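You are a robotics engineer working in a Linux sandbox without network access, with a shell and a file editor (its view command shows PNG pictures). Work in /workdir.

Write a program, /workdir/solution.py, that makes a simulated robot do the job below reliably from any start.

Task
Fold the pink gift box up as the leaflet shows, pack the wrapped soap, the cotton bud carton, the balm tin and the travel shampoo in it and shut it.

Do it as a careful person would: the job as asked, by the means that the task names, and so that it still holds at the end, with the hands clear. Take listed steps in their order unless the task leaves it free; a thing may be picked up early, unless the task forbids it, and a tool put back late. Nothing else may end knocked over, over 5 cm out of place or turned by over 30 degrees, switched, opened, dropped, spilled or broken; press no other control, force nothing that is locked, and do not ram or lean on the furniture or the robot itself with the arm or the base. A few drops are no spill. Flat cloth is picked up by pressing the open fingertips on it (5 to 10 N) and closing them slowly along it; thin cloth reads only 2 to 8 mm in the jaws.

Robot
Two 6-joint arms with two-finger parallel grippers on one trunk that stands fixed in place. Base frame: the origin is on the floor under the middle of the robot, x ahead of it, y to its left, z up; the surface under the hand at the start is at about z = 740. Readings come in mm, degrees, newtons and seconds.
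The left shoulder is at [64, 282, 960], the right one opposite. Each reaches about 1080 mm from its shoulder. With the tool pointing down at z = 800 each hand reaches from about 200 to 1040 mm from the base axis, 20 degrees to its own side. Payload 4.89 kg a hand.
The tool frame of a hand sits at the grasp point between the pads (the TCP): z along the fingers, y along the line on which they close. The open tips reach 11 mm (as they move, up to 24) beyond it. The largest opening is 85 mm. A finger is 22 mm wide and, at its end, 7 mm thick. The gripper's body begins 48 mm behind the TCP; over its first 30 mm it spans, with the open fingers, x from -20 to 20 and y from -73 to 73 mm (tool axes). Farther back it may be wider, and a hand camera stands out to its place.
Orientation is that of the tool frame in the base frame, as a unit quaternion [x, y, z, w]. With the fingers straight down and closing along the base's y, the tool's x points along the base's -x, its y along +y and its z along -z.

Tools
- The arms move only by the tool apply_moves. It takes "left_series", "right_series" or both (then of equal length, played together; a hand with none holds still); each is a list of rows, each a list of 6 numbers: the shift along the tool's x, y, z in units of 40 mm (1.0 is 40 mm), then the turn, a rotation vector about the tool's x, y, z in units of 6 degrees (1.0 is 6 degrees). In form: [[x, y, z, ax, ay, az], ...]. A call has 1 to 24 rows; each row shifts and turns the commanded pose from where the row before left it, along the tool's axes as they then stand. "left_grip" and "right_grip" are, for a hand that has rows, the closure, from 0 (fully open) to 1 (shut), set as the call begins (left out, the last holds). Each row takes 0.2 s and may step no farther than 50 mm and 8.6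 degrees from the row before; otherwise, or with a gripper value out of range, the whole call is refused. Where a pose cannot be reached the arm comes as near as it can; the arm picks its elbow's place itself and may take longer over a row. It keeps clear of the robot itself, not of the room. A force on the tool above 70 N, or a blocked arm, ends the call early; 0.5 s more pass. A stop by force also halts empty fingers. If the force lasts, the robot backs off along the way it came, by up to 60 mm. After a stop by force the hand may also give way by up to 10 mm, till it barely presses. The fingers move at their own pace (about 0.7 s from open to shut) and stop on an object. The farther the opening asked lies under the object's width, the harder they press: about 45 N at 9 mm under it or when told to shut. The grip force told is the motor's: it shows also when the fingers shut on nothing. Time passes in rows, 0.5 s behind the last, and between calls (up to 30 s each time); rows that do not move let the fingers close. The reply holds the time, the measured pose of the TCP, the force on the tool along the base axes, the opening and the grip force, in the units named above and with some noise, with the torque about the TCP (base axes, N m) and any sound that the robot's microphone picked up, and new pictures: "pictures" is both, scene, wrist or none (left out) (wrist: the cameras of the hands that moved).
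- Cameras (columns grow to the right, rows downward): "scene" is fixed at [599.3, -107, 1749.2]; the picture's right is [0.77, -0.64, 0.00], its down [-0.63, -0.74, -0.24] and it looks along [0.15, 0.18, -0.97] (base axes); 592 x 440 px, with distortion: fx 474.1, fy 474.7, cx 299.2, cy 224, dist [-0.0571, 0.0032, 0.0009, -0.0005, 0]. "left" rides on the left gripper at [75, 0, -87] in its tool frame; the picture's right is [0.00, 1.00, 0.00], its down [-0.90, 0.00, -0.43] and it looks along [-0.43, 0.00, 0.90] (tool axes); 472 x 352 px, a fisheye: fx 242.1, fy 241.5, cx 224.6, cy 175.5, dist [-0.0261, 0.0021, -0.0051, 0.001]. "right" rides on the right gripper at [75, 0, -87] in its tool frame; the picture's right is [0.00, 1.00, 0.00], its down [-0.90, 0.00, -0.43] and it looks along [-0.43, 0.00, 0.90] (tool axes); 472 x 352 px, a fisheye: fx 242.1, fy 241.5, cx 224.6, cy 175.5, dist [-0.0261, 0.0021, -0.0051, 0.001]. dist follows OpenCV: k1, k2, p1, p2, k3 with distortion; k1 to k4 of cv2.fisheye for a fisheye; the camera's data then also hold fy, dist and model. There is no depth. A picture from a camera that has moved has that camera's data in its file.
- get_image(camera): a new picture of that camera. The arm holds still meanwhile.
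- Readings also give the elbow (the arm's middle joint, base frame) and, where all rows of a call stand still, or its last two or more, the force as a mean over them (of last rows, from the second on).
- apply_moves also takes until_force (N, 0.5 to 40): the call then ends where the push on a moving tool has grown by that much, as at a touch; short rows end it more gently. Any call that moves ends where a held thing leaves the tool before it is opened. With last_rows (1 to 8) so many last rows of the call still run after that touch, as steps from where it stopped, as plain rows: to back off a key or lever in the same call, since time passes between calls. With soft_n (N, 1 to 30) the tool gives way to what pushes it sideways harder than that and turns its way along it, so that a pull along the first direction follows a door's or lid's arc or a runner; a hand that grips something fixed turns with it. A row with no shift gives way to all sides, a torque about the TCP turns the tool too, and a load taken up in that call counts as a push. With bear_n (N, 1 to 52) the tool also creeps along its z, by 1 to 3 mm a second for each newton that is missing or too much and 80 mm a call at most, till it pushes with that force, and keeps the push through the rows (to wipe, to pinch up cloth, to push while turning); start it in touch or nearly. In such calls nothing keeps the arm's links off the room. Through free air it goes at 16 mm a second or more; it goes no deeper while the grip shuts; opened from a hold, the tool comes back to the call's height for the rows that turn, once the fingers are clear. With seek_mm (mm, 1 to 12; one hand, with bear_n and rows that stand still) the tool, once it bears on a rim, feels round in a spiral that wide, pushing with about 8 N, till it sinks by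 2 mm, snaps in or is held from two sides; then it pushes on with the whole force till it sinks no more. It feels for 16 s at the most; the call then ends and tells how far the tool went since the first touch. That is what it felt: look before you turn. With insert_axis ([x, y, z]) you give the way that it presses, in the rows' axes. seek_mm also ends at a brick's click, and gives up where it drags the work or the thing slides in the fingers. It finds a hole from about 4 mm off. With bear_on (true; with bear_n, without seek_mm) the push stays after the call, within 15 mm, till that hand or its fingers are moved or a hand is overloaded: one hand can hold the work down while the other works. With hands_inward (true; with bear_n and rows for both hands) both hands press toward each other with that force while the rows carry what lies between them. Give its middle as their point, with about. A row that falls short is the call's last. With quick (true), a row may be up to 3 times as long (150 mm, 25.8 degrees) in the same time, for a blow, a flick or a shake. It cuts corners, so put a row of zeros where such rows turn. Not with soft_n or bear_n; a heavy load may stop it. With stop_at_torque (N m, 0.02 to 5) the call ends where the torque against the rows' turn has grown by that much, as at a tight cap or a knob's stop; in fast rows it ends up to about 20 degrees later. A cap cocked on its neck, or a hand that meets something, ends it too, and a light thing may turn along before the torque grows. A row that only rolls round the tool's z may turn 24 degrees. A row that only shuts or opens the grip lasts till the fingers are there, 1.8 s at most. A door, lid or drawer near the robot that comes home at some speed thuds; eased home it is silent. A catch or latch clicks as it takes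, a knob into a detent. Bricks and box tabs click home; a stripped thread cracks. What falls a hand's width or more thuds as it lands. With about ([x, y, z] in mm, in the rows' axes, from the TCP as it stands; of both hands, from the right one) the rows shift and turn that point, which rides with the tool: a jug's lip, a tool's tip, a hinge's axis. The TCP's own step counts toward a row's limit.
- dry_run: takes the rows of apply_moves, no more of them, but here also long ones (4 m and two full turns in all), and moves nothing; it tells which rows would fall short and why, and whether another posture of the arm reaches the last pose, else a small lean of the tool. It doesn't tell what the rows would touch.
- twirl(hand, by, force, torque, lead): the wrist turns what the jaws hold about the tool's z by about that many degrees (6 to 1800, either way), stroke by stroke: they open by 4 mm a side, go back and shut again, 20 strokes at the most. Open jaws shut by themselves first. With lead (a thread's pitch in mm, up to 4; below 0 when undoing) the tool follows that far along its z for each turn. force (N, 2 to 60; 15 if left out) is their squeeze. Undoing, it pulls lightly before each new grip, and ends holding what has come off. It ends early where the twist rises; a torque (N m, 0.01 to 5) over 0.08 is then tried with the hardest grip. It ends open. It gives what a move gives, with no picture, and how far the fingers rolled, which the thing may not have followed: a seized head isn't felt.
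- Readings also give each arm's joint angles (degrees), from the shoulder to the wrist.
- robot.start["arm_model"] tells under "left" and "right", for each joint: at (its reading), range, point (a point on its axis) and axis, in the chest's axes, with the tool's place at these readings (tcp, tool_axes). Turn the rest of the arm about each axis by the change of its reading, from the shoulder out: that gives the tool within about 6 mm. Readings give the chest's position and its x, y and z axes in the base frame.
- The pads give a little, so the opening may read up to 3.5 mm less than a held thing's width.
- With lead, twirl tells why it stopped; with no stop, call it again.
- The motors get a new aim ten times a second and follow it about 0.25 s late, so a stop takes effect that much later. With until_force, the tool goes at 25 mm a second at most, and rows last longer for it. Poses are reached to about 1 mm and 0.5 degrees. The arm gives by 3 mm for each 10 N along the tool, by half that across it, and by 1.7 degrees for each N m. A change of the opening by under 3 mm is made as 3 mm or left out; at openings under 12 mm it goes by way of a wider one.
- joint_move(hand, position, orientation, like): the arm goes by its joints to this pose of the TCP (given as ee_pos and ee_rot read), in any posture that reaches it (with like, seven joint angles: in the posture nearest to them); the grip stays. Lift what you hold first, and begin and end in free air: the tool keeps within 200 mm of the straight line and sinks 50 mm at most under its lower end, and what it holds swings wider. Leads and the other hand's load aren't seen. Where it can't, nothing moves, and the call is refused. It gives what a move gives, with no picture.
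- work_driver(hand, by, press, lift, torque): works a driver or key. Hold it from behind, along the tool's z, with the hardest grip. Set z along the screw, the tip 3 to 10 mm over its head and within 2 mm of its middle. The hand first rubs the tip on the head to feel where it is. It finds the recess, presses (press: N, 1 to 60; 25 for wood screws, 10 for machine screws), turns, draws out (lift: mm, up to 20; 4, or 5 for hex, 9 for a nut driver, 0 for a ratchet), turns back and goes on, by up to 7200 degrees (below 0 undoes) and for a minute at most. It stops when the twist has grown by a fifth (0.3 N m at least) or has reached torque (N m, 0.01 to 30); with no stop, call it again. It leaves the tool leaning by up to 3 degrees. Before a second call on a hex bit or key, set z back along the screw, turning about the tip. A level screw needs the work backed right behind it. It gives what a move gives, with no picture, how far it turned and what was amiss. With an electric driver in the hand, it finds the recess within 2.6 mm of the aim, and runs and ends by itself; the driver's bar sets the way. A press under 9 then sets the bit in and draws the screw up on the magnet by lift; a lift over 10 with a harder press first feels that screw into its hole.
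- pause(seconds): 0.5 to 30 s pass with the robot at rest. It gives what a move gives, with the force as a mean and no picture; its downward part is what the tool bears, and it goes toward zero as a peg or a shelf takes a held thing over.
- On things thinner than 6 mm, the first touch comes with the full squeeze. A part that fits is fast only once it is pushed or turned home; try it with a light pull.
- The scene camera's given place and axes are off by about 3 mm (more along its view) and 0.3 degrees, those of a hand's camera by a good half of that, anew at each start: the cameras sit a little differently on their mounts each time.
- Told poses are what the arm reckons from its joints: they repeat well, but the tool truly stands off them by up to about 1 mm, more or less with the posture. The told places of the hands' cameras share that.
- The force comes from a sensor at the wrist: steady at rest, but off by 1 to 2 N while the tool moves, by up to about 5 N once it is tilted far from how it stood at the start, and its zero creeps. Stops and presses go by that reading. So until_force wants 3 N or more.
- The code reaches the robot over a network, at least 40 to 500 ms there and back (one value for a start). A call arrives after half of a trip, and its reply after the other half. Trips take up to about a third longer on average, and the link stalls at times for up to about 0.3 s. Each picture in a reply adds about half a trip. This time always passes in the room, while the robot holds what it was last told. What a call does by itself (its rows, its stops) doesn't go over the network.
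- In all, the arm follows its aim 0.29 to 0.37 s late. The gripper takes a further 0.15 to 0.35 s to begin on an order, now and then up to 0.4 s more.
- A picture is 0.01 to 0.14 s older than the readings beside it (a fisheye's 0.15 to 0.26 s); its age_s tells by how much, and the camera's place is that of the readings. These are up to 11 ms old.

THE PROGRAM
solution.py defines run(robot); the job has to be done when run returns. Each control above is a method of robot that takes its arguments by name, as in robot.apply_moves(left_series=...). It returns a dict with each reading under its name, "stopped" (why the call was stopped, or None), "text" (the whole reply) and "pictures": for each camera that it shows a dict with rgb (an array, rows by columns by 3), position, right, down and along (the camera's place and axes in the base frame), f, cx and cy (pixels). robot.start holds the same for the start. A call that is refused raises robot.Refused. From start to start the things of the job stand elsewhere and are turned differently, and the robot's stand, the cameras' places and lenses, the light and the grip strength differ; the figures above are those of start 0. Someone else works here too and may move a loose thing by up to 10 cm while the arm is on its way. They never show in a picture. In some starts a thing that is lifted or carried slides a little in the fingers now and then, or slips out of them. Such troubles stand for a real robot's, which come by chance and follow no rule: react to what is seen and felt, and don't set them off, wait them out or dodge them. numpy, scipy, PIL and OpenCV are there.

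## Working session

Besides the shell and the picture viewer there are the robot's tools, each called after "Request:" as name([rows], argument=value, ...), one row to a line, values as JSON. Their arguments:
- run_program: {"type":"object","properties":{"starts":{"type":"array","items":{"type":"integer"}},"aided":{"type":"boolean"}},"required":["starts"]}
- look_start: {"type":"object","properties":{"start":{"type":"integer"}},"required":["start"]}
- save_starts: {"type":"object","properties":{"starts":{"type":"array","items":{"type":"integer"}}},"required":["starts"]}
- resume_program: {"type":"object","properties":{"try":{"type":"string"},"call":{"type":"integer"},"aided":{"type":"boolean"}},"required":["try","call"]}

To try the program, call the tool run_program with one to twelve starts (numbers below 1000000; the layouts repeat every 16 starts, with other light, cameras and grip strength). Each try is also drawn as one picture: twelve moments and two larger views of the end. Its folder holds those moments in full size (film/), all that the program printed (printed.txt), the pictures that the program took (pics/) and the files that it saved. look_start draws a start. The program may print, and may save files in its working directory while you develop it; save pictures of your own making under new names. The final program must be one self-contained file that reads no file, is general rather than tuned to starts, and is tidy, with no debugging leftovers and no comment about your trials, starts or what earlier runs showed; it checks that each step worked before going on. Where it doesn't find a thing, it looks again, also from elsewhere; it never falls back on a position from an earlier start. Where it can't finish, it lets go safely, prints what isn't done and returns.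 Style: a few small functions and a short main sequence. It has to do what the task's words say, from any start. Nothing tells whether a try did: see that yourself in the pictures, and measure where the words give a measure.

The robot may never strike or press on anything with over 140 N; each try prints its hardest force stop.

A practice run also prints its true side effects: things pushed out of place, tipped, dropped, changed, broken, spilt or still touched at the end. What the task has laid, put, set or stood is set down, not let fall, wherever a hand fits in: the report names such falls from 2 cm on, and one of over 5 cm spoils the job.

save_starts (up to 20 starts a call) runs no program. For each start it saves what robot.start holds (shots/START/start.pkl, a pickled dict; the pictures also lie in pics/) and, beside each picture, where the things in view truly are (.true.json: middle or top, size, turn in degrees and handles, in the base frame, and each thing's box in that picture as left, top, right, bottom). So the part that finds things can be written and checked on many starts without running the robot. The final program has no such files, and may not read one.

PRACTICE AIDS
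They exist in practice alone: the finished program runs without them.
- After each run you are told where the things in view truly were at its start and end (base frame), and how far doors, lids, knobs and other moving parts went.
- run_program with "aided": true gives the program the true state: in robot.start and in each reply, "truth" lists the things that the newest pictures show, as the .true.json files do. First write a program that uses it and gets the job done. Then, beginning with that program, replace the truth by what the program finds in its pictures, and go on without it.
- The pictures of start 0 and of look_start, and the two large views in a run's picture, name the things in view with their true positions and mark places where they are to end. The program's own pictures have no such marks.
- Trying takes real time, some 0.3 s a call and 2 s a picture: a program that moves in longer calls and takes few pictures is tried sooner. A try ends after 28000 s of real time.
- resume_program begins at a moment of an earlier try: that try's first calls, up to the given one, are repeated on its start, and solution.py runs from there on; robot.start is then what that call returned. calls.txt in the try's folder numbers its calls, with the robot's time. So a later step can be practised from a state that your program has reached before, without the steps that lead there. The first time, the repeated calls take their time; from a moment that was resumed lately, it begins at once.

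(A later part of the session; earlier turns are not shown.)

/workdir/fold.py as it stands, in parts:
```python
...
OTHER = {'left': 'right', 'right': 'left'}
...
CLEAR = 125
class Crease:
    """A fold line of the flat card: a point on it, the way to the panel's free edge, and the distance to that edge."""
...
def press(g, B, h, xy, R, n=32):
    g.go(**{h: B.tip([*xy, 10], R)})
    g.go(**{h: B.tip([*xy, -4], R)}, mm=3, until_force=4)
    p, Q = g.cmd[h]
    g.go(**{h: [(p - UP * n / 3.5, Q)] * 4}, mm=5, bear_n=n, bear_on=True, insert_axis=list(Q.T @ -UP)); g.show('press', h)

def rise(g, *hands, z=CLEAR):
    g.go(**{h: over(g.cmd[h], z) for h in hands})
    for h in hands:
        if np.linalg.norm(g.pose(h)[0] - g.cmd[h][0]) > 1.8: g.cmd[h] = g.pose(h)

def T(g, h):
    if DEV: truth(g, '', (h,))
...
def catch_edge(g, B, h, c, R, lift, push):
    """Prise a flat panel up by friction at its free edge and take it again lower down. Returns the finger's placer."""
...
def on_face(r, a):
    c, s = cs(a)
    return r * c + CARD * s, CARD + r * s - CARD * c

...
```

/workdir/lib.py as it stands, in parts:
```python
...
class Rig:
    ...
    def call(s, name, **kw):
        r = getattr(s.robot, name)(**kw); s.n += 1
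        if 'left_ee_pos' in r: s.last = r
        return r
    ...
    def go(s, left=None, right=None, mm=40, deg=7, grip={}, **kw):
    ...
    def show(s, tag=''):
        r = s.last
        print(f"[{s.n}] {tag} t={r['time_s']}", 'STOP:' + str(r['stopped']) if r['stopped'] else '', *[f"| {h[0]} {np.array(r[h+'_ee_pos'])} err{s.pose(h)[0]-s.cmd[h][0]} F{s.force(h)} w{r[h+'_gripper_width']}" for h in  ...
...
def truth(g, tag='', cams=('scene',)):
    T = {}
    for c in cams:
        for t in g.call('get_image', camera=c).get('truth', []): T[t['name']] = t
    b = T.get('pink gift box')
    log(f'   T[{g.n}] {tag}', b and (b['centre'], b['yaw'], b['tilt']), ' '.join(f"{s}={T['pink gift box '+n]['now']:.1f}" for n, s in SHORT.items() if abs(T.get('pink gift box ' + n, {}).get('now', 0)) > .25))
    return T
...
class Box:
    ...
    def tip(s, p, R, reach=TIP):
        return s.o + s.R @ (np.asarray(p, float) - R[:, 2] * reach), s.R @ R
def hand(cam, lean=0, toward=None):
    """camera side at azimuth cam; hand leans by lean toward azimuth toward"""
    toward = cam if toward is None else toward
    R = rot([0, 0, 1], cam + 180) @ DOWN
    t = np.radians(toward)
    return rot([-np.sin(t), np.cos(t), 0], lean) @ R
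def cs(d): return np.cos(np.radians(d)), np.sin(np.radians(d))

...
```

View /workdir/v/a.png

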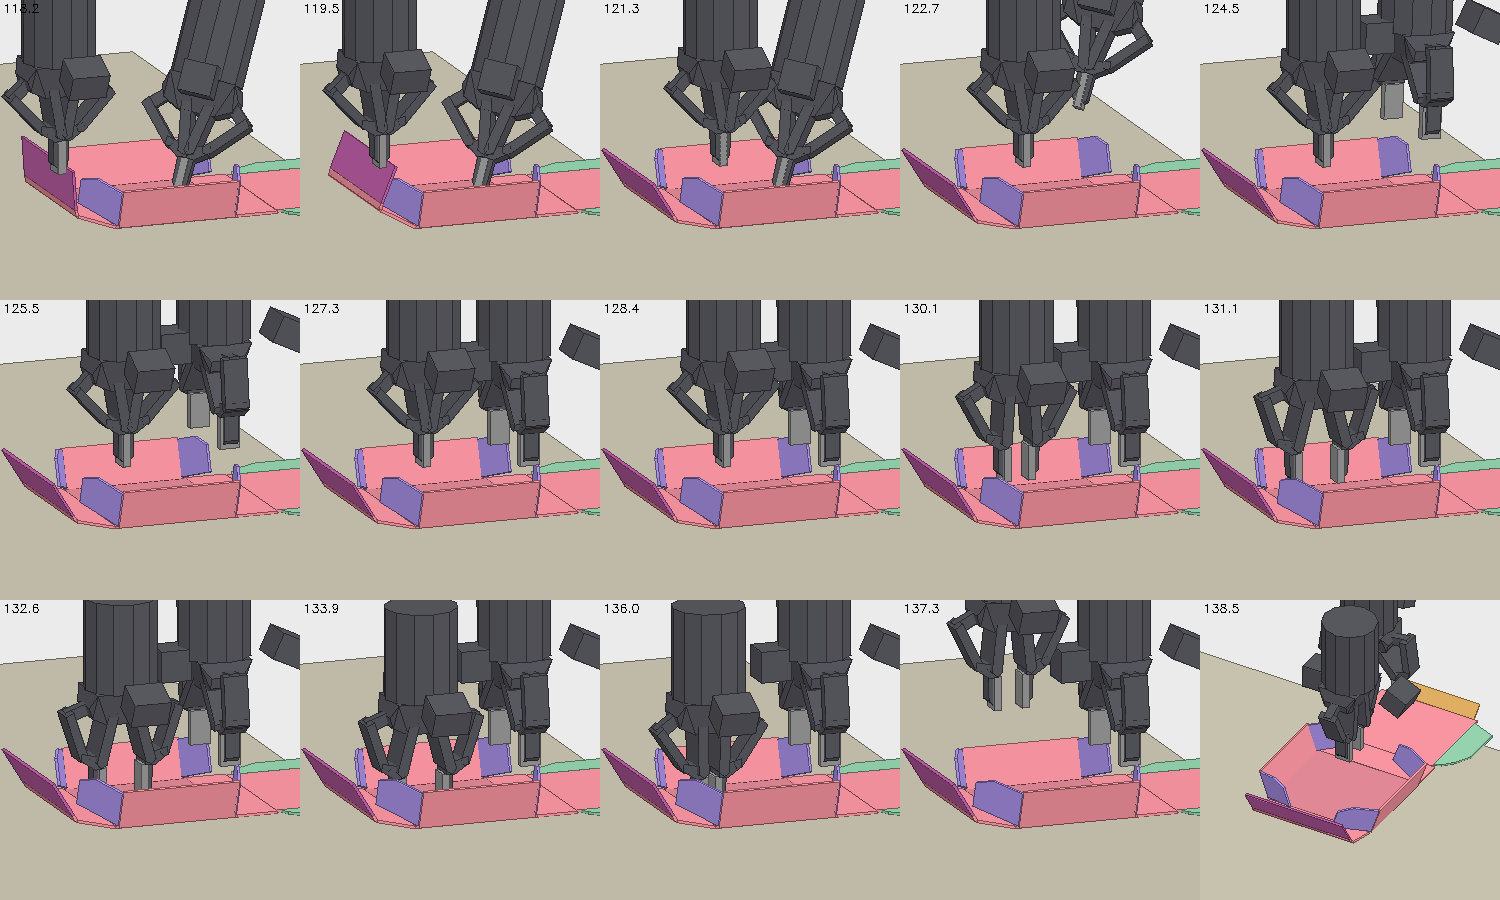

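```bash
cd /workdir && cat lib.py && cat fold.py
```

```text
import numpy as np, cv2, json, pickle
from scipy.spatial.transform import Rotation as Rot, Slerp
np.set_printoptions(precision=1, suppress=True, linewidth=200)
HANDS = ('left', 'right')
A = lambda *v: np.array(v, float)
def unit(v):
    v = np.asarray(v, float); return v / np.linalg.norm(v)
def rot(axis, deg):
    return Rot.from_rotvec(unit(axis) * np.radians(deg)).as_matrix()
def tool(z, y):
    z = unit(z); y = unit(np.asarray(y, float) - z * (z @ y)); return np.column_stack([np.cross(y, z), y, z])
DOWN = tool([0, 0, -1], [0, 1, 0])

class Rig:
    def __init__(s, robot):
        s.robot = robot; s.last = robot.start; s.n = 0
        s.cmd = {h: s.pose(h) for h in HANDS}
    def pose(s, h):
        return np.array(s.last[h + '_ee_pos']), Rot.from_quat(s.last[h + '_ee_rot']).as_matrix()
    def force(s, h):
        return np.array(s.last[h + '_contact_force'])
    def call(s, name, **kw):
        r = getattr(s.robot, name)(**kw); s.n += 1
        if 'left_ee_pos' in r: s.last = r
        return r
    def rows(s, h, poses):
        p, R = s.cmd[h]; out = []
        for q, Q in poses:
            out.append([*(R.T @ (q - p) / 40), *(Rot.from_matrix(R.T @ Q).as_rotvec(degrees=True) / 6)]); p, R = q, Q
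        return [[float(x) for x in r] for r in out]
    def go(s, left=None, right=None, mm=40, deg=7, grip={}, **kw):
        ways = {h: ([w] if isinstance(w, tuple) else w) for h, w in zip(HANDS, (left, right)) if w is not None}
        at = {h: s.cmd[h] for h in ways}; poses = {h: [] for h in ways}
        for i in range(max(map(len, ways.values()))):
            to = {h: w[min(i, len(w) - 1)] for h, w in ways.items()}
            rv = {h: Rot.from_matrix(at[h][1].T @ to[h][1]).as_rotvec() for h in ways}
            n = max(1, *[int(np.ceil(max(np.linalg.norm(to[h][0] - at[h][0]) / mm, np.degrees(np.linalg.norm(rv[h])) / deg) - 1e-6)) for h in ways])
            for h in ways:
                poses[h] += [(at[h][0] + (to[h][0] - at[h][0]) * k / n, at[h][1] @ Rot.from_rotvec(rv[h] * k / n).as_matrix()) for k in range(1, n + 1)]
            at = to
        N = len(next(iter(poses.values()))); pics = kw.pop('pictures', None)
        for i in range(0, N, 24):
            args = {h + '_series': s.rows(h, poses[h][i:i + 24]) for h in ways}
            args.update({h + '_grip': float(g) for h, g in grip.items()})
            if pics and i + 24 >= N: args['pictures'] = pics
            r = s.call('apply_moves', **args, **kw)
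            for h in ways: s.cmd[h] = poses[h][min(i + 24, N) - 1]
            if r['stopped']:
                for h in ways: s.cmd[h] = s.pose(h)
                break
        return r
    def show(s, tag=''):
        r = s.last
        print(f"[{s.n}] {tag} t={r['time_s']}", 'STOP:' + str(r['stopped']) if r['stopped'] else '', *[f"| {h[0]} {np.array(r[h+'_ee_pos'])} err{s.pose(h)[0]-s.cmd[h][0]} F{s.force(h)} w{r[h+'_gripper_width']}" for h in HANDS])
    def pic(s, cam, name=None):
        r = s.call('get_image', camera=cam)
        p = r['pictures'][cam]
        if name: pickle.dump(p, open(name + '.pkl', 'wb'))
        return r

LOG = open('log.txt', 'w')
def log(*a):
    print(*a, file=LOG, flush=True)
def _show(s, tag='', *hands):
    r = s.last
    extra = [l[:160] for l in r['text'].split('\n') if not l.startswith(('time_s', 'left_', 'right_', 'chest', 'left joints', 'right joints', 'taken', 'head pan'))]
    extra = ['TOUCH' if 'changed by as much as was asked' in l or 'the force on the tool changed' in l else l for l in extra]
    log(f"[{s.n}] {tag}", *[f"| {h[0]} e{s.pose(h)[0]-s.cmd[h][0]} F{s.force(h)}" + (f" w{r[h+'_gripper_width']}" if r[h+'_gripper_width'] > .5 else '') for h in hands or HANDS], *extra)
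Rig.show = _show
SHORT = {'right lid wing':'Rw','left lid wing':'Lw','right back ear':'Rbe','left back ear':'Lbe','right front ear':'Rfe','left front ear':'Lfe','right side':'R','left side':'L','lid':'lid','back wall':'back','lid flap':'flap','front wall':'front','wall top':'top','inner wall':'inner'}
def truth(g, tag='', cams=('scene',)):
    T = {}
    for c in cams:
        for t in g.call('get_image', camera=c).get('truth', []): T[t['name']] = t
    b = T.get('pink gift box')
    log(f'   T[{g.n}] {tag}', b and (b['centre'], b['yaw'], b['tilt']), ' '.join(f"{s}={T['pink gift box '+n]['now']:.1f}" for n, s in SHORT.items() if abs(T.get('pink gift box ' + n, {}).get('now', 0)) > .25))
    return T
TIP = 23.8
class Box:
    def __init__(s, x, y, yaw):
        s.o = A(x, y, 740); s.R = rot([0, 0, 1], yaw)
    def tip(s, p, R, reach=TIP):
        return s.o + s.R @ (np.asarray(p, float) - R[:, 2] * reach), s.R @ R
def hand(cam, lean=0, toward=None):
    """camera side at azimuth cam; hand leans by lean toward azimuth toward"""
    toward = cam if toward is None else toward
    R = rot([0, 0, 1], cam + 180) @ DOWN
    t = np.radians(toward)
    return rot([-np.sin(t), np.cos(t), 0], lean) @ R
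def cs(d): return np.cos(np.radians(d)), np.sin(np.radians(d))

def hold(g, h, pose, n=15):
    p, R = pose
    g.go(**{h: (p + A(0, 0, 12), R)})
    g.go(**{h: (p - A(0, 0, 6), R)}, mm=3, until_force=4)
    g.go(**{h: [g.cmd[h]] * 4}, bear_n=n, bear_on=True); g.cmd[h] = g.pose(h); g.show('hold')
def lift(g, h, dz=15):
    p, R = g.cmd[h]
    g.go(**{h: (p + A(0, 0, dz), R)}); g.show('lift'); g.cmd[h] = g.pose(h)
CARD = 1.45
OTHER = {'left': 'right', 'right': 'left'}
HAND_AT = {1: 'left', -1: 'right'}
UP = A(0, 0, 1)
CLEAR = 125

class Crease:
    """A fold line of the flat card: a point on it, the way to the panel's free edge, and the distance to that edge."""
    def __init__(s, x, y, out, length):
        s.at, s.out, s.length = A(x, y, 0), A(*cs(out), 0), length
    def point(s, u, z):
        return s.at + s.out * u + UP * z

def over(pose, z):
    return A(*pose[0][:2], 740 + TIP + z), pose[1]

def press(g, B, h, xy, R, n=32):
    g.go(**{h: B.tip([*xy, 10], R)})
    g.go(**{h: B.tip([*xy, -4], R)}, mm=3, until_force=4)
    p, Q = g.cmd[h]
    g.go(**{h: [(p - UP * n / 3.5, Q)] * 4}, mm=5, bear_n=n, bear_on=True, insert_axis=list(Q.T @ -UP)); g.show('press', h)

def rise(g, *hands, z=CLEAR):
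    g.go(**{h: over(g.cmd[h], z) for h in hands})
    for h in hands:
        if np.linalg.norm(g.pose(h)[0] - g.cmd[h][0]) > 1.8: g.cmd[h] = g.pose(h)

def T(g, h):
    if DEV: truth(g, '', (h,))
DEV = False

def catch_edge(g, B, h, c, R, lift, push):
    """Prise a flat panel up by friction at its free edge and take it again lower down. Returns the finger's placer."""
    L = c.length
    g.go(**{h: B.tip(c.point(L + 18, 8), R)})
    g.go(**{h: B.tip(c.point(L + 18, -5), R)}, mm=3, until_force=4)
    floor = g.cmd[h][0][2] - B.tip([0, 0, 0], R)[0][2]
    g.go(**{h: B.tip(c.point(L + 18, floor + 1.2), R)})
    g.go(**{h: B.tip(c.point(L, floor + 1.2), R)}, mm=1.5, until_force=3.5)
    edge = (B.R.T @ (g.cmd[h][0] - B.tip(c.point(L, 0), R)[0])) @ c.out
    face = lambda u, z: B.tip(c.point(u + edge, z + floor), R)
    arc = lambda z, d: face(np.sqrt(L * L - z * z) - d, z)
    zs = np.linspace(0, lift, 6)[1:]
    g.go(**{h: [face(L + 3, 0), face(L + 2, -1), face(L - push, -1), face(L - push, -1)] + [arc(z, push) for z in zs]}, mm=3); g.show(f'bite u{edge - 11:.1f}', h); T(g, h)
    g.go(**{h: [arc(z, push / 2) for z in zs[-2:0:-1]] + [face(L + 4, zs[1]), face(L + 4, 0)]}, mm=5); T(g, h)
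    return face

def on_face(r, a):
    c, s = cs(a)
    return r * c + CARD * s, CARD + r * s - CARD * c

def fold_panel(g, B, h, c, R, top, dwell):
    L = c.length; r = .76 * L
    face = catch_edge(g, B, h, c, R, .34 * L, 5.5)
    g.go(**{h: [face((L - 3.5) * cs(a)[0], max(0, L * cs(a)[1] - .13 * L)) for a in np.linspace(7, 62, 10)]}, mm=5); g.show('raised', h); T(g, h)
    g.go(**{h: [face(*on_face(r, a)) for a in np.linspace(90, top, 6)]}, mm=6); g.show('folded', h); T(g, h)
    if dwell: g.call('pause', seconds=dwell)
    g.go(**{h: [face(*on_face(r, a)) for a in np.linspace(top, 90, 4)] + [face(.6 * L, r)]}, mm=10)

def fold_side(g, B, s):
    h = HAND_AT[s]; az = 90 - 90 * s; W, H = hand(az), hand(az + 180, 20)
    g.go(**{h: B.tip([145 * s, 0, CLEAR], W), OTHER[h]: B.tip([-50 * s, 0, CLEAR], H)}, grip={'left': 1, 'right': 1})
    press(g, B, OTHER[h], (-50 * s, 0), H)
    fold_panel(g, B, h, Crease(81.5 * s, 0, az, 45), W, 131, 8)
    rise(g, h)

def fold_ears(g, B, s):
    h = HAND_AT[s]
    for e, top in ((1, 165), (-1, 135)):
        W = hand(90 - 90 * s - 40 * s * e)
        def at(a, off=0, r=38):
            c, n = cs(a); normal = A(s * c, e * n, 0)
            reach = 11 * abs(normal @ W[:, 0]) + 8 * abs(normal @ W[:, 1])
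            return B.tip(A(s * 83.5, e * 66, 14) + r * A(-s * n, e * c, 0) + normal * (CARD + off + reach), W)
        g.go(**{h: [over(at(0, 28), 75), at(0, 28)]})
        g.go(**{h: [at(a, max(0, 14 - a / 4)) for a in np.linspace(0, top, 11)]}, mm=14); g.show('ear', h)
        g.go(**{h: [at(a) for a in np.linspace(top, 60, 5)] + [at(35, 14), over(at(35, 14), 75)]}, mm=25)
    W = hand(90 - 90 * s); side = lambda u, z: B.tip([s * (92.5 + u), 0, z], W)
    g.go(**{h: [side(34, 75), side(34, 28), side(2, 28), side(2, 28), side(24, 28)]}, mm=25)
    rise(g, h)

def reach(w):
    return np.interp(w, [0, 17, 43, 64, 85], [23.8, 24.3, 22.1, 18.2, 10.9])

def chain(front, top, r=49.6):
    return 45 * A(*cs(front)) + r * A(*cs(front + top))

def fold_front(g, B):
    h = 'left'; W, J, H = hand(-90), hand(0), hand(150, 25, 125)
    c = Crease(15, -69.2, -90, 94.6)
    g.go(left=B.tip(c.point(113, CLEAR), W), right=B.tip([-8, 35, CLEAR], H))
    press(g, B, 'right', (-8, 35), H)
    face = catch_edge(g, B, h, c, W, 30, 4.5)
    tip = lambda front, top, depth: face(*(chain(front, top) - (2, depth)))
    g.go(left=[face(91, 0)] + [tip(*a, 1.5) for a in ((5, 6), (10, 14), (14, 24), (18, 36), (26, 46), (34, 46))], mm=6); g.show('raised', h); T(g, h)
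    g.go(left=[tip(26, 40, 1.5), tip(18, 30, 1.5), face(90, 46)], mm=9); T(g, h)

def roll_front(g, B):
    h = 'left'; J = hand(0); c = Crease(48, -69.2, -90, 94.6)
    jaws = lambda u, z, w=0: B.tip(c.point(u, z), J, reach=reach(w))
    face = lambda u, z: jaws(u + 8, z)
    g.go(left=[face(98, 46), face(92, 34)])
    g.go(left=[face(*(chain(*a) - (2, 14))) for a in ((16, 30), (22, 42), (30, 52), (38, 56))], mm=6); g.show('again', h); T(g, h)
    g.go(left=[face(*chain(a, 66, 35)) for a in (44, 57, 70, 80, 87)], mm=6); g.show('upright', h); T(g, h)
    rise(g, 'right', z=90); E = hand(90)
    g.go(right=B.tip([0, 72, 75], E, reach(85)), grip={'right': 0})
    g.go(right=B.tip([0, 72, 36], E, reach(85)), mm=5, until_force=8); g.show('ears', 'right')
    g.go(right=[g.cmd['right']] * 4, bear_n=10, bear_on=True); g.show('ears'); T(g, h)
    g.go(left=[face(u, z) for u, z in ((-32, 54), (-32, 49))] + [jaws(-20, 48.5)], mm=4); g.show('rolled', h); T(g, h)
    g.go(left=[jaws(-13, 48.5, 40)] * 2, grip={h: 1 - 40 / 85}); g.show('open', h); T(g, h)
    g.go(left=[jaws(-13, 40, 40), jaws(-17, 30, 40), jaws(-18, 14, 40)], mm=5, until_force=25); g.show('down', h); T(g, h)
    for w in (30, 20, 8):
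        g.go(left=[jaws(CARD - max(w, 10) / 2, 14, w)] * 2, grip={h: 1 - w / 85}); g.show(w, h)
    g.go(left=[jaws(-3.5, 14, 10)] * 2, grip={h: 1 - 24 / 85})
    rise(g, h)
```

```bash
cd /workdir && ls runs runs/011_start1 runs/011_start1/film v && cat runs/011_start1/log.txt | cut -c1-260 && cat runs/011_start1/calls.txt | tail -60 | cut -c1-100
```

```text
runs:
002_start0
003_start0
004_start15
005_start15
006_start15
007_start15
008_start15
009_start15
010_start1
011_start1

runs/011_start1:
calls.txt
film
film.png
log.txt
pics
printed.txt
solution.py

runs/011_start1/film:
00_0s.png
01_16s.png
02_34s.png
03_53s.png
04_67s.png
05_82s.png
06_104s.png
07_119s.png
08_145s.png
09_166s.png
10_198s.png
11_217s.png

v:
a.png
all0.png
all1.png
b.png
s0.png
[4] press | r e[0. 0. 0.] F[-5.6 -2.2 19.5]
[9] bite u0.3 | l e[ 0.2  2.8 -0.9] F[ 1.1  7.2 -1.9]
   T[10]  ([657.0, 2.0, 741.0], 92.0, 0) R=9.1
[14] bite u-1.0 | l e[-0.   0.1  0.8] F[0.2 0.  0. ]
   T[15]  ([658.0, 2.0, 741.0], 92.0, 0) 
[19] bite u-1.4 | l e[0.1 0.3 0.2] F[ 0.4 -0.1  0.1]
   T[20]  ([658.0, 2.0, 741.0], 92.0, 0) 
[21] raised | l e[0.  0.  0.2] F[-0.1  0.3 -0.1]
   T[22]  ([658.0, 2.0, 741.0], 92.0, 0) 
[23] folded | l e[ 0.2  0.1 -0.2] F[-0.2 -0.5  0.5]
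   T[28] box ([658.0, 2.0, 742.0], 92.0, 0) 
[32] press | l e[0. 0. 0.] F[-4.6  0.5 19.4]
[37] bite u-0.4 | r e[ 1.1 -3.1 -1.4] F[ 1.  -8.6 -1.3]
[41] bite u-1.2 | r e[ 0.  -3.6 -0.7] F[  1.4 -10.7  -1.1]
[45] bite u-2.3 | r e[ 0.5 -4.2 -0.9] F[  1.1 -11.   -0.7]
[46] raised | r e[ 0.6 -1.9  1.4] F[-0.7 -7.4  3.7]
[47] folded | r e[ 0.4 -0.5  1.5] F[-0.5 -1.9  3.6]
   T[51] box ([659.0, 3.0, 741.0], 92.0, 0) L=71.3
[53] ear | r e[-0.1 -0.  -0.4] F[-0.6  0.   0.3]
[56] ear | r e[-0.1  0.1 -0.4] F[ 0.6  0.5 -0.1]
   T[62] box ([660.0, 3.0, 742.0], 92.0, 0) Lbe=71.8 Lfe=70.7 L=57.0
[66] press | r e[0. 0. 0.] F[-4.8 -2.1 19.8]
[68] ear | l e[-0.9 -2.8 -4.5] F[-7.7 -4.5 14.6]
[71] ear | l e[ 3.9 -1.2 -4.3] F[ 6.2 -4.  10.8]
   T[77] box ([667.0, 3.0, 742.0], 88.0, 0) Lbe=71.8 Lfe=70.7 L=57.1
[81] press | r e[0. 0. 0.] F[-4. -4. 24.]
[86] bite u-0.0 | l e[2.7 0.  0.3] F[ 7.9 -0.3 -0.2]
   T[87]  ([667.0, 4.0, 741.0], 89.0, 0) Lbe=71.8 Lfe=70.7 L=57.1 front=5.2 top=3.9 inner=3.3
[91] bite u-0.3 | l e[1.8 0.7 0. ] F[ 5.4 -1.   0.4]
   T[92]  ([667.0, 4.0, 741.0], 89.0, 0) Lbe=71.8 Lfe=70.7 L=57.1 front=10.2 top=7.5 inner=6.6
[96] bite u-0.4 | l e[ 2.1 -0.2  1.4] F[ 5.  -1.2  0.9]
   T[97]  ([667.0, 4.0, 741.0], 89.0, 0) Lbe=71.8 Lfe=70.7 L=57.1 front=14.2 top=10.9 inner=9.6
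[101] bite u-0.5 | l e[3.1 0.3 2. ] F[ 9.5 -0.5  1.5]
   T[102]  ([667.0, 4.0, 741.0], 89.0, 0) Lbe=71.8 Lfe=70.7 L=57.1 front=6.8 top=8.7 inner=7.9
[103] raised | l e[ 0.1 -0.8  1.1] F[ 3.2 -1.3  1.8]
   T[104]  ([667.0, 4.0, 741.0], 89.0, 0) Lbe=71.8 Lfe=70.7 L=57.1 front=41.5 top=40.1 inner=13.0
[105] rolled | l e[ 0.4 -0.4  3.5] F[-0.1 -0.1  8.7]
   T[106]  ([667.0, 4.0, 741.0], 89.0, 0) Lbe=71.8 Lfe=139.3 L=62.3 front=107.0 top=36.3 inner=6.2
[107] spun | l e[ 0.1  0.4 -0.2] F[1.7 0.9 2.7]
[108] open | l e[ 0.7 -0.  -0.1] F[ 2.3 -0.3  2.3] w40.3
   T[109]  ([667.0, 4.0, 741.0], 89.0, 0) Lbe=71.8 Lfe=154.0 L=53.6 front=116.0 top=27.6 inner=3.6
[110] down | l e[-0.9 -0.2  3.4] F[-3.7 -0.7 10.2] w45.1
   T[111]  ([667.0, 4.0, 741.0], 89.0, 0) Lbe=71.8 Lfe=157.4 L=47.2 front=121.3 top=47.8 inner=8.8
[112] 30 | l e[ 0.3 -0.1  4. ] F[0.5 0.4 8.8] w33.2
[113] 20 | l e[1.5 0.  2.3] F[ 2.5 -0.3  5.7] w22.1
[114] 8 | l e[ 1.3 -0.1  0.8] F[ 3.  -1.   4.6] w8.8
   T[120] box ([667.0, 4.0, 742.0], 89.0, 0) Lbe=71.8 Lfe=92.6 L=55.6 front=73.0 top=22.7 inner=1.4
66 119.1 s get_image
67 119.2 s get_image
68 121.4 s apply_moves
69 123.7 s apply_moves
70 125.0 s apply_moves
71 126.6 s apply_moves
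72 128.9 s apply_moves
73 132.4 s apply_moves
74 134.9 s apply_moves
75 138.5 s apply_moves
76 142.0 s apply_moves
77 144.6 s apply_moves
78 145.7 s apply_moves
79 147.2 s apply_moves
80 147.2 s get_image
81 147.3 s get_image
82 147.4 s get_image
83 152.2 s apply_moves
84 153.6 s apply_moves
85 154.6 s apply_moves
86 156.2 s apply_moves
87 157.5 s apply_moves
88 158.7 s apply_moves
89 159.7 s apply_moves
90 161.7 s apply_moves
91 164.2 s apply_moves
92 164.3 s get_image
93 166.2 s apply_moves
94 167.2 s apply_moves
95 169.0 s apply_moves
96 172.4 s apply_moves
97 172.4 s get_image
98 175.0 s apply_moves
99 175.9 s apply_moves
100 177.9 s apply_moves
101 182.2 s apply_moves
102 182.3 s get_image
103 184.8 s apply_moves
104 185.8 s apply_moves
105 187.6 s apply_moves
106 190.9 s apply_moves
107 191.0 s get_image
108 194.2 s apply_moves
109 194.2 s get_image
110 198.4 s apply_moves
111 198.5 s get_image
112 201.6 s apply_moves
113 203.4 s apply_moves
114 203.5 s get_image
115 206.8 s apply_moves
116 206.8 s get_image
117 208.7 s apply_moves
118 210.4 s apply_moves
119 212.3 s apply_moves
120 214.2 s apply_moves
121 215.5 s apply_moves
122 216.9 s apply_moves
123 216.9 s get_image
124 217.1 s get_image
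125 217.2 s get_image
```

View /workdir/start0/pics/000_scene.png

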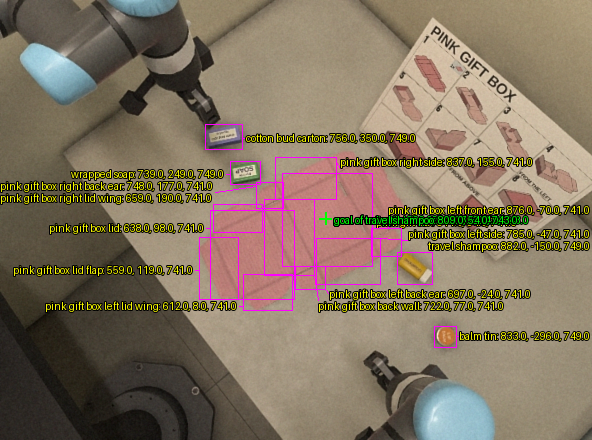

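```bash
cd /workdir && cat runs/009_start15/log.txt | cut -c1-200; sed -n '/^def run/,$p' runs/009_start15/solution.py; cat runs/010_start1/calls.txt; sed -n '/^def run/,$p' runs/010_start1/solution.py
```

```text
[1] 130 | l e[0.1 0.7 0.1] F[0.9 3.5 1.7]
   T[3] released ([728.0, 97.0, 741.0], 98.0, 0) R=71.6 L=0.5
[4] 130 | l e[0.2 0.7 0.3] F[0.6 3.7 1.6]
   T[6] released ([728.0, 97.0, 741.0], 98.0, 0) R=73.3 L=0.5
[7] 130 | l e[0.3 0.4 0.1] F[0.7 3.9 0.6]
[9] waited | l e[0.3 0.3 0.1] F[0.7 3.9 0.5]
   T[11] released ([728.0, 97.0, 741.0], 98.0, 0) R=76.6 L=0.5
[12] 130 | l e[-0.   0.7  0. ] F[1.  3.7 0.9]
[18] waited | l e[-0.2  0.6  0. ] F[0.3 3.2 1. ]
   T[20] released ([728.0, 97.0, 741.0], 98.0, 0) R=76.6 L=0.5
[21] 75 | l e[ 0.2  0.  -0.1] F[ 0.4  1.2 -0.3]
[22] 80 | l e[-0.4 -0.1 -0.5] F[ 1.   1.2 -0.2]
[23] 90 | l e[ 0.5  0.3 -0.3] F[ 0.4  2.2 -0.1]
[24] 100 | l e[0.1 0.1 0.2] F[ 0.5  1.8 -0.7]
[25] 110 | l e[ 0.3  0.  -0.2] F[-0.4  1.8  0.7]
[26] 120 | l e[0.1 0.3 0.2] F[0.1 3.3 0.4]
[28] free | l e[-0.2 -0.6 -0.2] F[ 0.   0.5 -0.4]
def run(robot):
    g = Rig(robot)
    B = Box(726, 96, 98)
    H = hand(180, 15); P = hand(0, 0); z0 = .1
    def face(a, r=32, off=0):
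        c, s = cs(a); return B.tip([81.5 + 11 + r * c + (1.3 + off) * s, 0, z0 + 1.3 + r * s - (1.3 + off) * c], P)
    for wait in (0, 0, 5, 25):
        top = 130
        g.go(left=[face(a, 34) for a in np.linspace(55, top, 8)] + [face(top, 34)] * 2, mm=8); g.show(top, 'left')
        if wait: g.go(left=[face(top, 34)] * 5 * wait);  g.show('waited', 'left')
        g.go(left=[face(a, 34) for a in np.linspace(top, 55, 8)] + [face(45, 40)], mm=8); truth(g, 'released', ('left',))
    for a in (75, 80, 90, 100, 110, 120):
        g.go(left=[face(a, 34)] * 4, mm=5); g.show(a, 'left')
    g.go(left=[face(a, 34) for a in np.linspace(110, 55, 8)] + [face(45, 40)], mm=8); g.go(left=[g.cmd['left']] * 3); g.show('free', 'left')
1 3.9 s apply_moves
2 5.3 s apply_moves
3 6.6 s apply_moves
4 10.5 s apply_moves
5 12.1 s apply_moves
6 12.1 s get_image
7 13.5 s apply_moves
8 14.8 s apply_moves
9 16.2 s apply_moves
10 17.5 s apply_moves
11 19.1 s pause
12 20.6 s apply_moves
13 22.2 s apply_moves
14 23.1 s apply_moves
15 25.3 s apply_moves
16 26.8 s apply_moves
17 28.3 s apply_moves
18 29.7 s apply_moves
19 29.7 s get_image
20 31.1 s apply_moves
21 31.2 s get_image
def run(robot):
    g = Rig(robot); B = Box(762, 54, 109)
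    def pair(B, z): return dict(left=B.tip([100, 0, z], hand(0)), right=B.tip([-100, 0, z], hand(180)))
    g.go(**pair(B, 100), grip={'left': 1, 'right': 1}); g.go(**pair(B, 8)); g.go(**pair(B, .5), mm=3); g.show('press')
    way = [pair(Box(762 + (640 - 762) * k, 54 - 54 * k, 109 - 19 * k), .5) for k in np.linspace(0, 1, 9)[1:]]
    g.go(left=[w['left'] for w in way], right=[w['right'] for w in way], mm=20); g.show('dragged')
    rise(g, 'left', 'right'); B = seen(g)
    W, H = hand(0), hand(180, 20); c = Crease(81.5, 0, 0, 45); h = 'left'
    g.go(left=B.tip([145, 0, CLEAR], W), right=B.tip([-50, 0, CLEAR], H))
    press(g, B, 'right', (-50, 0), H); g.call('pause', seconds=1); g.show('held'); log(g.last['text'][-400:])
    g.go(left=B.tip([144, 0, 8], W)); g.go(left=B.tip([144, 0, -5], W), mm=3, until_force=4)
    floor = g.cmd[h][0][2] - 740 - TIP; log(floor)
    g.go(left=B.tip([144, 0, floor + 1.2], W)); g.go(left=B.tip([130, 0, floor + 1.2], W), mm=1.5, until_force=4); g.show('edge')
    x0 = (B.R.T @ (g.cmd[h][0] - B.o))[0]; log(x0)
    def at(a, push, r=45):
        c, s = cs(a); return B.tip([x0 - 45 - push + r * c, 0, floor + r * s], W)
    g.go(left=[at(0, -1), at(0, 2)], mm=1.5); g.show('bite')
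    ax = [float(v) for v in W.T @ A(-1, 0, 0)]
    try:
        g.go(left=[at(0, 2)] * 4, bear_n=10, insert_axis=ax); g.show('bear'); log(g.last['text'][-400:])
        for a in (5, 10):
            g.go(left=[at(a, 2)], mm=1.5, bear_n=10, insert_axis=ax); g.show(a); truth(g, a, ('left',))
    except robot.Refused as e:
        log('refused', e)
```

```bash
cd /workdir && cat > e.py <<'EOF'
def seen(g, cams=('scene',)):
    b = truth(g, 'box', cams).get('pink gift box'); return Box(*b['centre'][:2], b['yaw'])
def run(robot):
    global DEV
    DEV = True
    g = Rig(robot); B = Box(656, 3, 92); ALL = ('scene', 'left', 'right')
    s = 1; h = 'left'; W, H = hand(0), hand(180, 20); c = Crease(81.5, 0, 0, 45); L = 45; r = 34
    g.go(**{h: B.tip([145 * s, 0, CLEAR], W), OTHER[h]: B.tip([-60 * s, 0, CLEAR], H)}, grip={'left': 1, 'right': 1})
    press(g, B, OTHER[h], (-60 * s, 0), H)
    face = catch_edge(g, B, h, c, W, .34 * L, 5.5)
    g.go(**{h: [face((L - 3.5) * cs(a)[0], max(0, L * cs(a)[1] - .13 * L)) for a in np.linspace(7, 62, 10)]}, mm=5); g.show('raised', h); T(g, h)
    for top in (145, 155, 165):
        g.go(**{h: [face(*on_face(r, a)) for a in np.linspace(90, top, 6)]}, mm=6); g.show(f'folded {top}', h); T(g, h)
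        g.call('pause', seconds=8); g.show('dwelt', h)
        g.go(**{h: [face(*on_face(r, a)) for a in np.linspace(top, 90, 4)] + [face(.6 * L, r)]}, mm=10); T(g, h)
    g.call('pause', seconds=10); T(g, h)
    rise(g, h); seen(g, ALL)
EOF
cat lib.py fold.py e.py > solution.py
```

```text
(no output)
```

Request:
resume_program(try="010_start1", call=5, aided=true)

```text
start 1: the program ran to its end; ended at 92 s after 35 calls; force stops 0; side effects: gift box is still touched; picture: runs/012_start1/film.png
truly, at the start (base frame, mm): pink gift box middle [762.0, 54.0, 741.0], turned 109.0 degrees; wrapped soap middle [646.0, 351.0, 749.0], turned -95.0 degrees; pink gift box inside top [760.0, 53.0, 743.0], turned 109.0 degrees; cotton bud carton middle [816.0, 398.0, 749.0], turned -90.0 degrees; balm tin middle [781.0, -297.0, 749.0], turned 160.0 degrees; travel shampoo middle [872.0, -137.0, 749.0], turned -43.0 degrees; pink gift box left lid wing middle [620.0, -93.0, 741.0], turned to 0.0 degrees (shut 90.0, open 0.0); pink gift box lid flap middle [515.0, -29.0, 741.0], turned to 0.0 degrees (shut 90.0, open 0.0); pink gift box lid middle [593.0, -3.0, 741.0], turned to 0.0 degrees (shut 90.0, open 0.0); pink gift box left back ear middle [709.0, -74.0, 741.0], turned to 0.0 degrees (shut 90.0, open 0.0); pink gift box right side middle [728.0, 153.0, 741.0], turned to 0.0 degrees (shut 90.0, open 0.0); pink gift box right back ear middle [642.0, 123.0, 741.0], turned to 0.0 degrees (shut 90.0, open 0.0); pink gift box back wall middle [675.0, 25.0, 741.0], turned to -0.0 degrees (shut 90.0, open 0.0); pink gift box right front ear middle [818.0, 183.0, 741.0], turned to -0.0 degrees (shut 90.0, open 0.0); pink gift box right lid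 wing middle [560.0, 85.0, 741.0], turned to 0.0 degrees (shut 90.0, open 0.0); pink gift box left side middle [795.0, -45.0, 741.0], turned to 0.0 degrees (shut 90.0, open 0.0)
truly, at the end (base frame, mm): pink gift box middle [659.0, 2.0, 741.0], turned 92.0 degrees; wrapped soap middle [646.0, 351.0, 749.0], turned -95.0 degrees; pink gift box inside top [657.0, 2.0, 743.0], turned 92.0 degrees; cotton bud carton middle [816.0, 398.0, 749.0], turned -90.0 degrees; travel shampoo middle [872.0, -137.0, 749.0], turned -43.0 degrees; pink gift box left side middle [662.0, -102.0, 742.0], turned to 0.2 degrees (shut 90.0, open 0.0); pink gift box left back ear middle [571.0, -104.0, 742.0], turned to 0.0 degrees (shut 90.0, open 0.0); pink gift box left front ear middle [756.0, -99.0, 742.0], turned to 0.1 degrees (shut 90.0, open 0.0); pink gift box back wall middle [567.0, -1.0, 741.0], turned to 0.0 degrees (shut 90.0, open 0.0); pink gift box front wall middle [751.0, 5.0, 742.0], turned to 0.0 degrees (shut 90.0, open 0.0); pink gift box right side middle [657.0, 82.0, 764.0], turned to 94.9 degrees (shut 90.0, open 0.0); pink gift box wall top middle [777.0, 6.0, 742.0], turned to -0.0 degrees (shut 90.0, open 0.0); pink gift box right back ear middle [571.0, 96.0, 765.0], turned to -41.1 degrees (shut 90.0, open 0.0); pink gift box right front ear middle [743.0, 103.0, 766.0], turned to -41.1 degrees (shut 90.0, open 0.0); pink gift box inner wall middle [802.0, 7.0, 742.0], turned to -0.0 degrees (shut 90.0, open 0.0); pink gift box left lid wing middle [481.0, -97.0, 742.0], turned to 0.0 degrees (shut 90.0, open 0.0)
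truly, parts that move: pink gift box left lid wing turns from 90 (shut) to 0 (open) degrees: 0 at the start, 0 to 0 on the way, 0 at the end; pink gift box lid flap turns from 90 (shut) to 0 (open) degrees: 0 at the start, 0 to 0 on the way, 0 at the end; pink gift box lid turns from 90 (shut) to 0 (open) degrees: 0 at the start, 0 to 0 on the way, 0 at the end; pink gift box left back ear turns from 90 (shut) to 0 (open) degrees: 0 at the start, 0 to 0 on the way, 0 at the end; pink gift box right side turns from 90 (shut) to 0 (open) degrees: 0 at the start, 0 to 159.1 on the way, 94.9 at the end; pink gift box right back ear turns from 90 (shut) to 0 (open) degrees: 0 at the start, -73.4 to 0 on the way, -41.1 at the end; pink gift box back wall turns from 90 (shut) to 0 (open) degrees: -0 at the start, -0 to 0.1 on the way, 0 at the end; pink gift box right front ear turns from 90 (shut) to 0 (open) degrees: -0 at the start, -73.4 to -0 on the way, -41.1 at the end
```

```bash
cd /workdir && cat $(ls -d runs/*|tail -1)/log.txt | cut -c1-220
```

```text
[4] press | r e[ 0.1 -0.1  8.4] F[-6.  -2.7 32.6]
[9] bite u0.4 | l e[ 0.7  5.1 -2.1] F[-0.3 13.3 -0.9]
   T[10]  ([657.0, 2.0, 742.0], 92.0, 0) R=15.8
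   T[12]  ([657.0, 2.0, 741.0], 92.0, 0) R=0.6
[13] raised | l e[0.7 1.7 0.5] F[1.1 5.4 3.2]
   T[14]  ([658.0, 2.0, 741.0], 92.0, 0) R=61.0
[15] folded 145 | l e[0.3 1.3 2.5] F[-2.8  4.8  7.9]
   T[16]  ([658.0, 2.0, 741.0], 92.0, 0) Rbe=-6.7 Rfe=-6.7 R=138.4
[17] dwelt | l e[0.5 1.  2. ] F[-1.3  3.5  6.9]
   T[19]  ([658.0, 2.0, 741.0], 92.0, 0) Rbe=-0.9 Rfe=-0.9 R=82.5
[20] folded 155 | l e[0.9 2.9 4.3] F[-3.6 10.9 12.9]
   T[21]  ([658.0, 2.0, 741.0], 92.0, 0) Rbe=-19.7 Rfe=-19.7 R=144.3
[22] dwelt | l e[1.2 1.1 2. ] F[-1.6  7.2  7.9]
   T[24]  ([658.0, 2.0, 741.0], 92.0, 0) Rbe=-18.7 Rfe=-18.8 R=88.7
[25] folded 165 | l e[0.8 2.7 5.5] F[-4.7 12.1 16. ]
   T[26]  ([659.0, 2.0, 741.0], 92.0, 0) Rbe=-49.7 Rfe=-49.7 R=153.2
[27] dwelt | l e[1.2 1.  2.4] F[-3.1  6.9 10.2]
   T[29]  ([659.0, 2.0, 741.0], 92.0, 0) Rbe=-41.1 Rfe=-41.1 R=94.9
   T[31]  ([659.0, 2.0, 741.0], 92.0, 0) Rbe=-41.1 Rfe=-41.1 R=94.9
   T[35] box ([659.0, 2.0, 741.0], 92.0, 0) Rbe=-41.1 Rfe=-41.1 R=94.9
```

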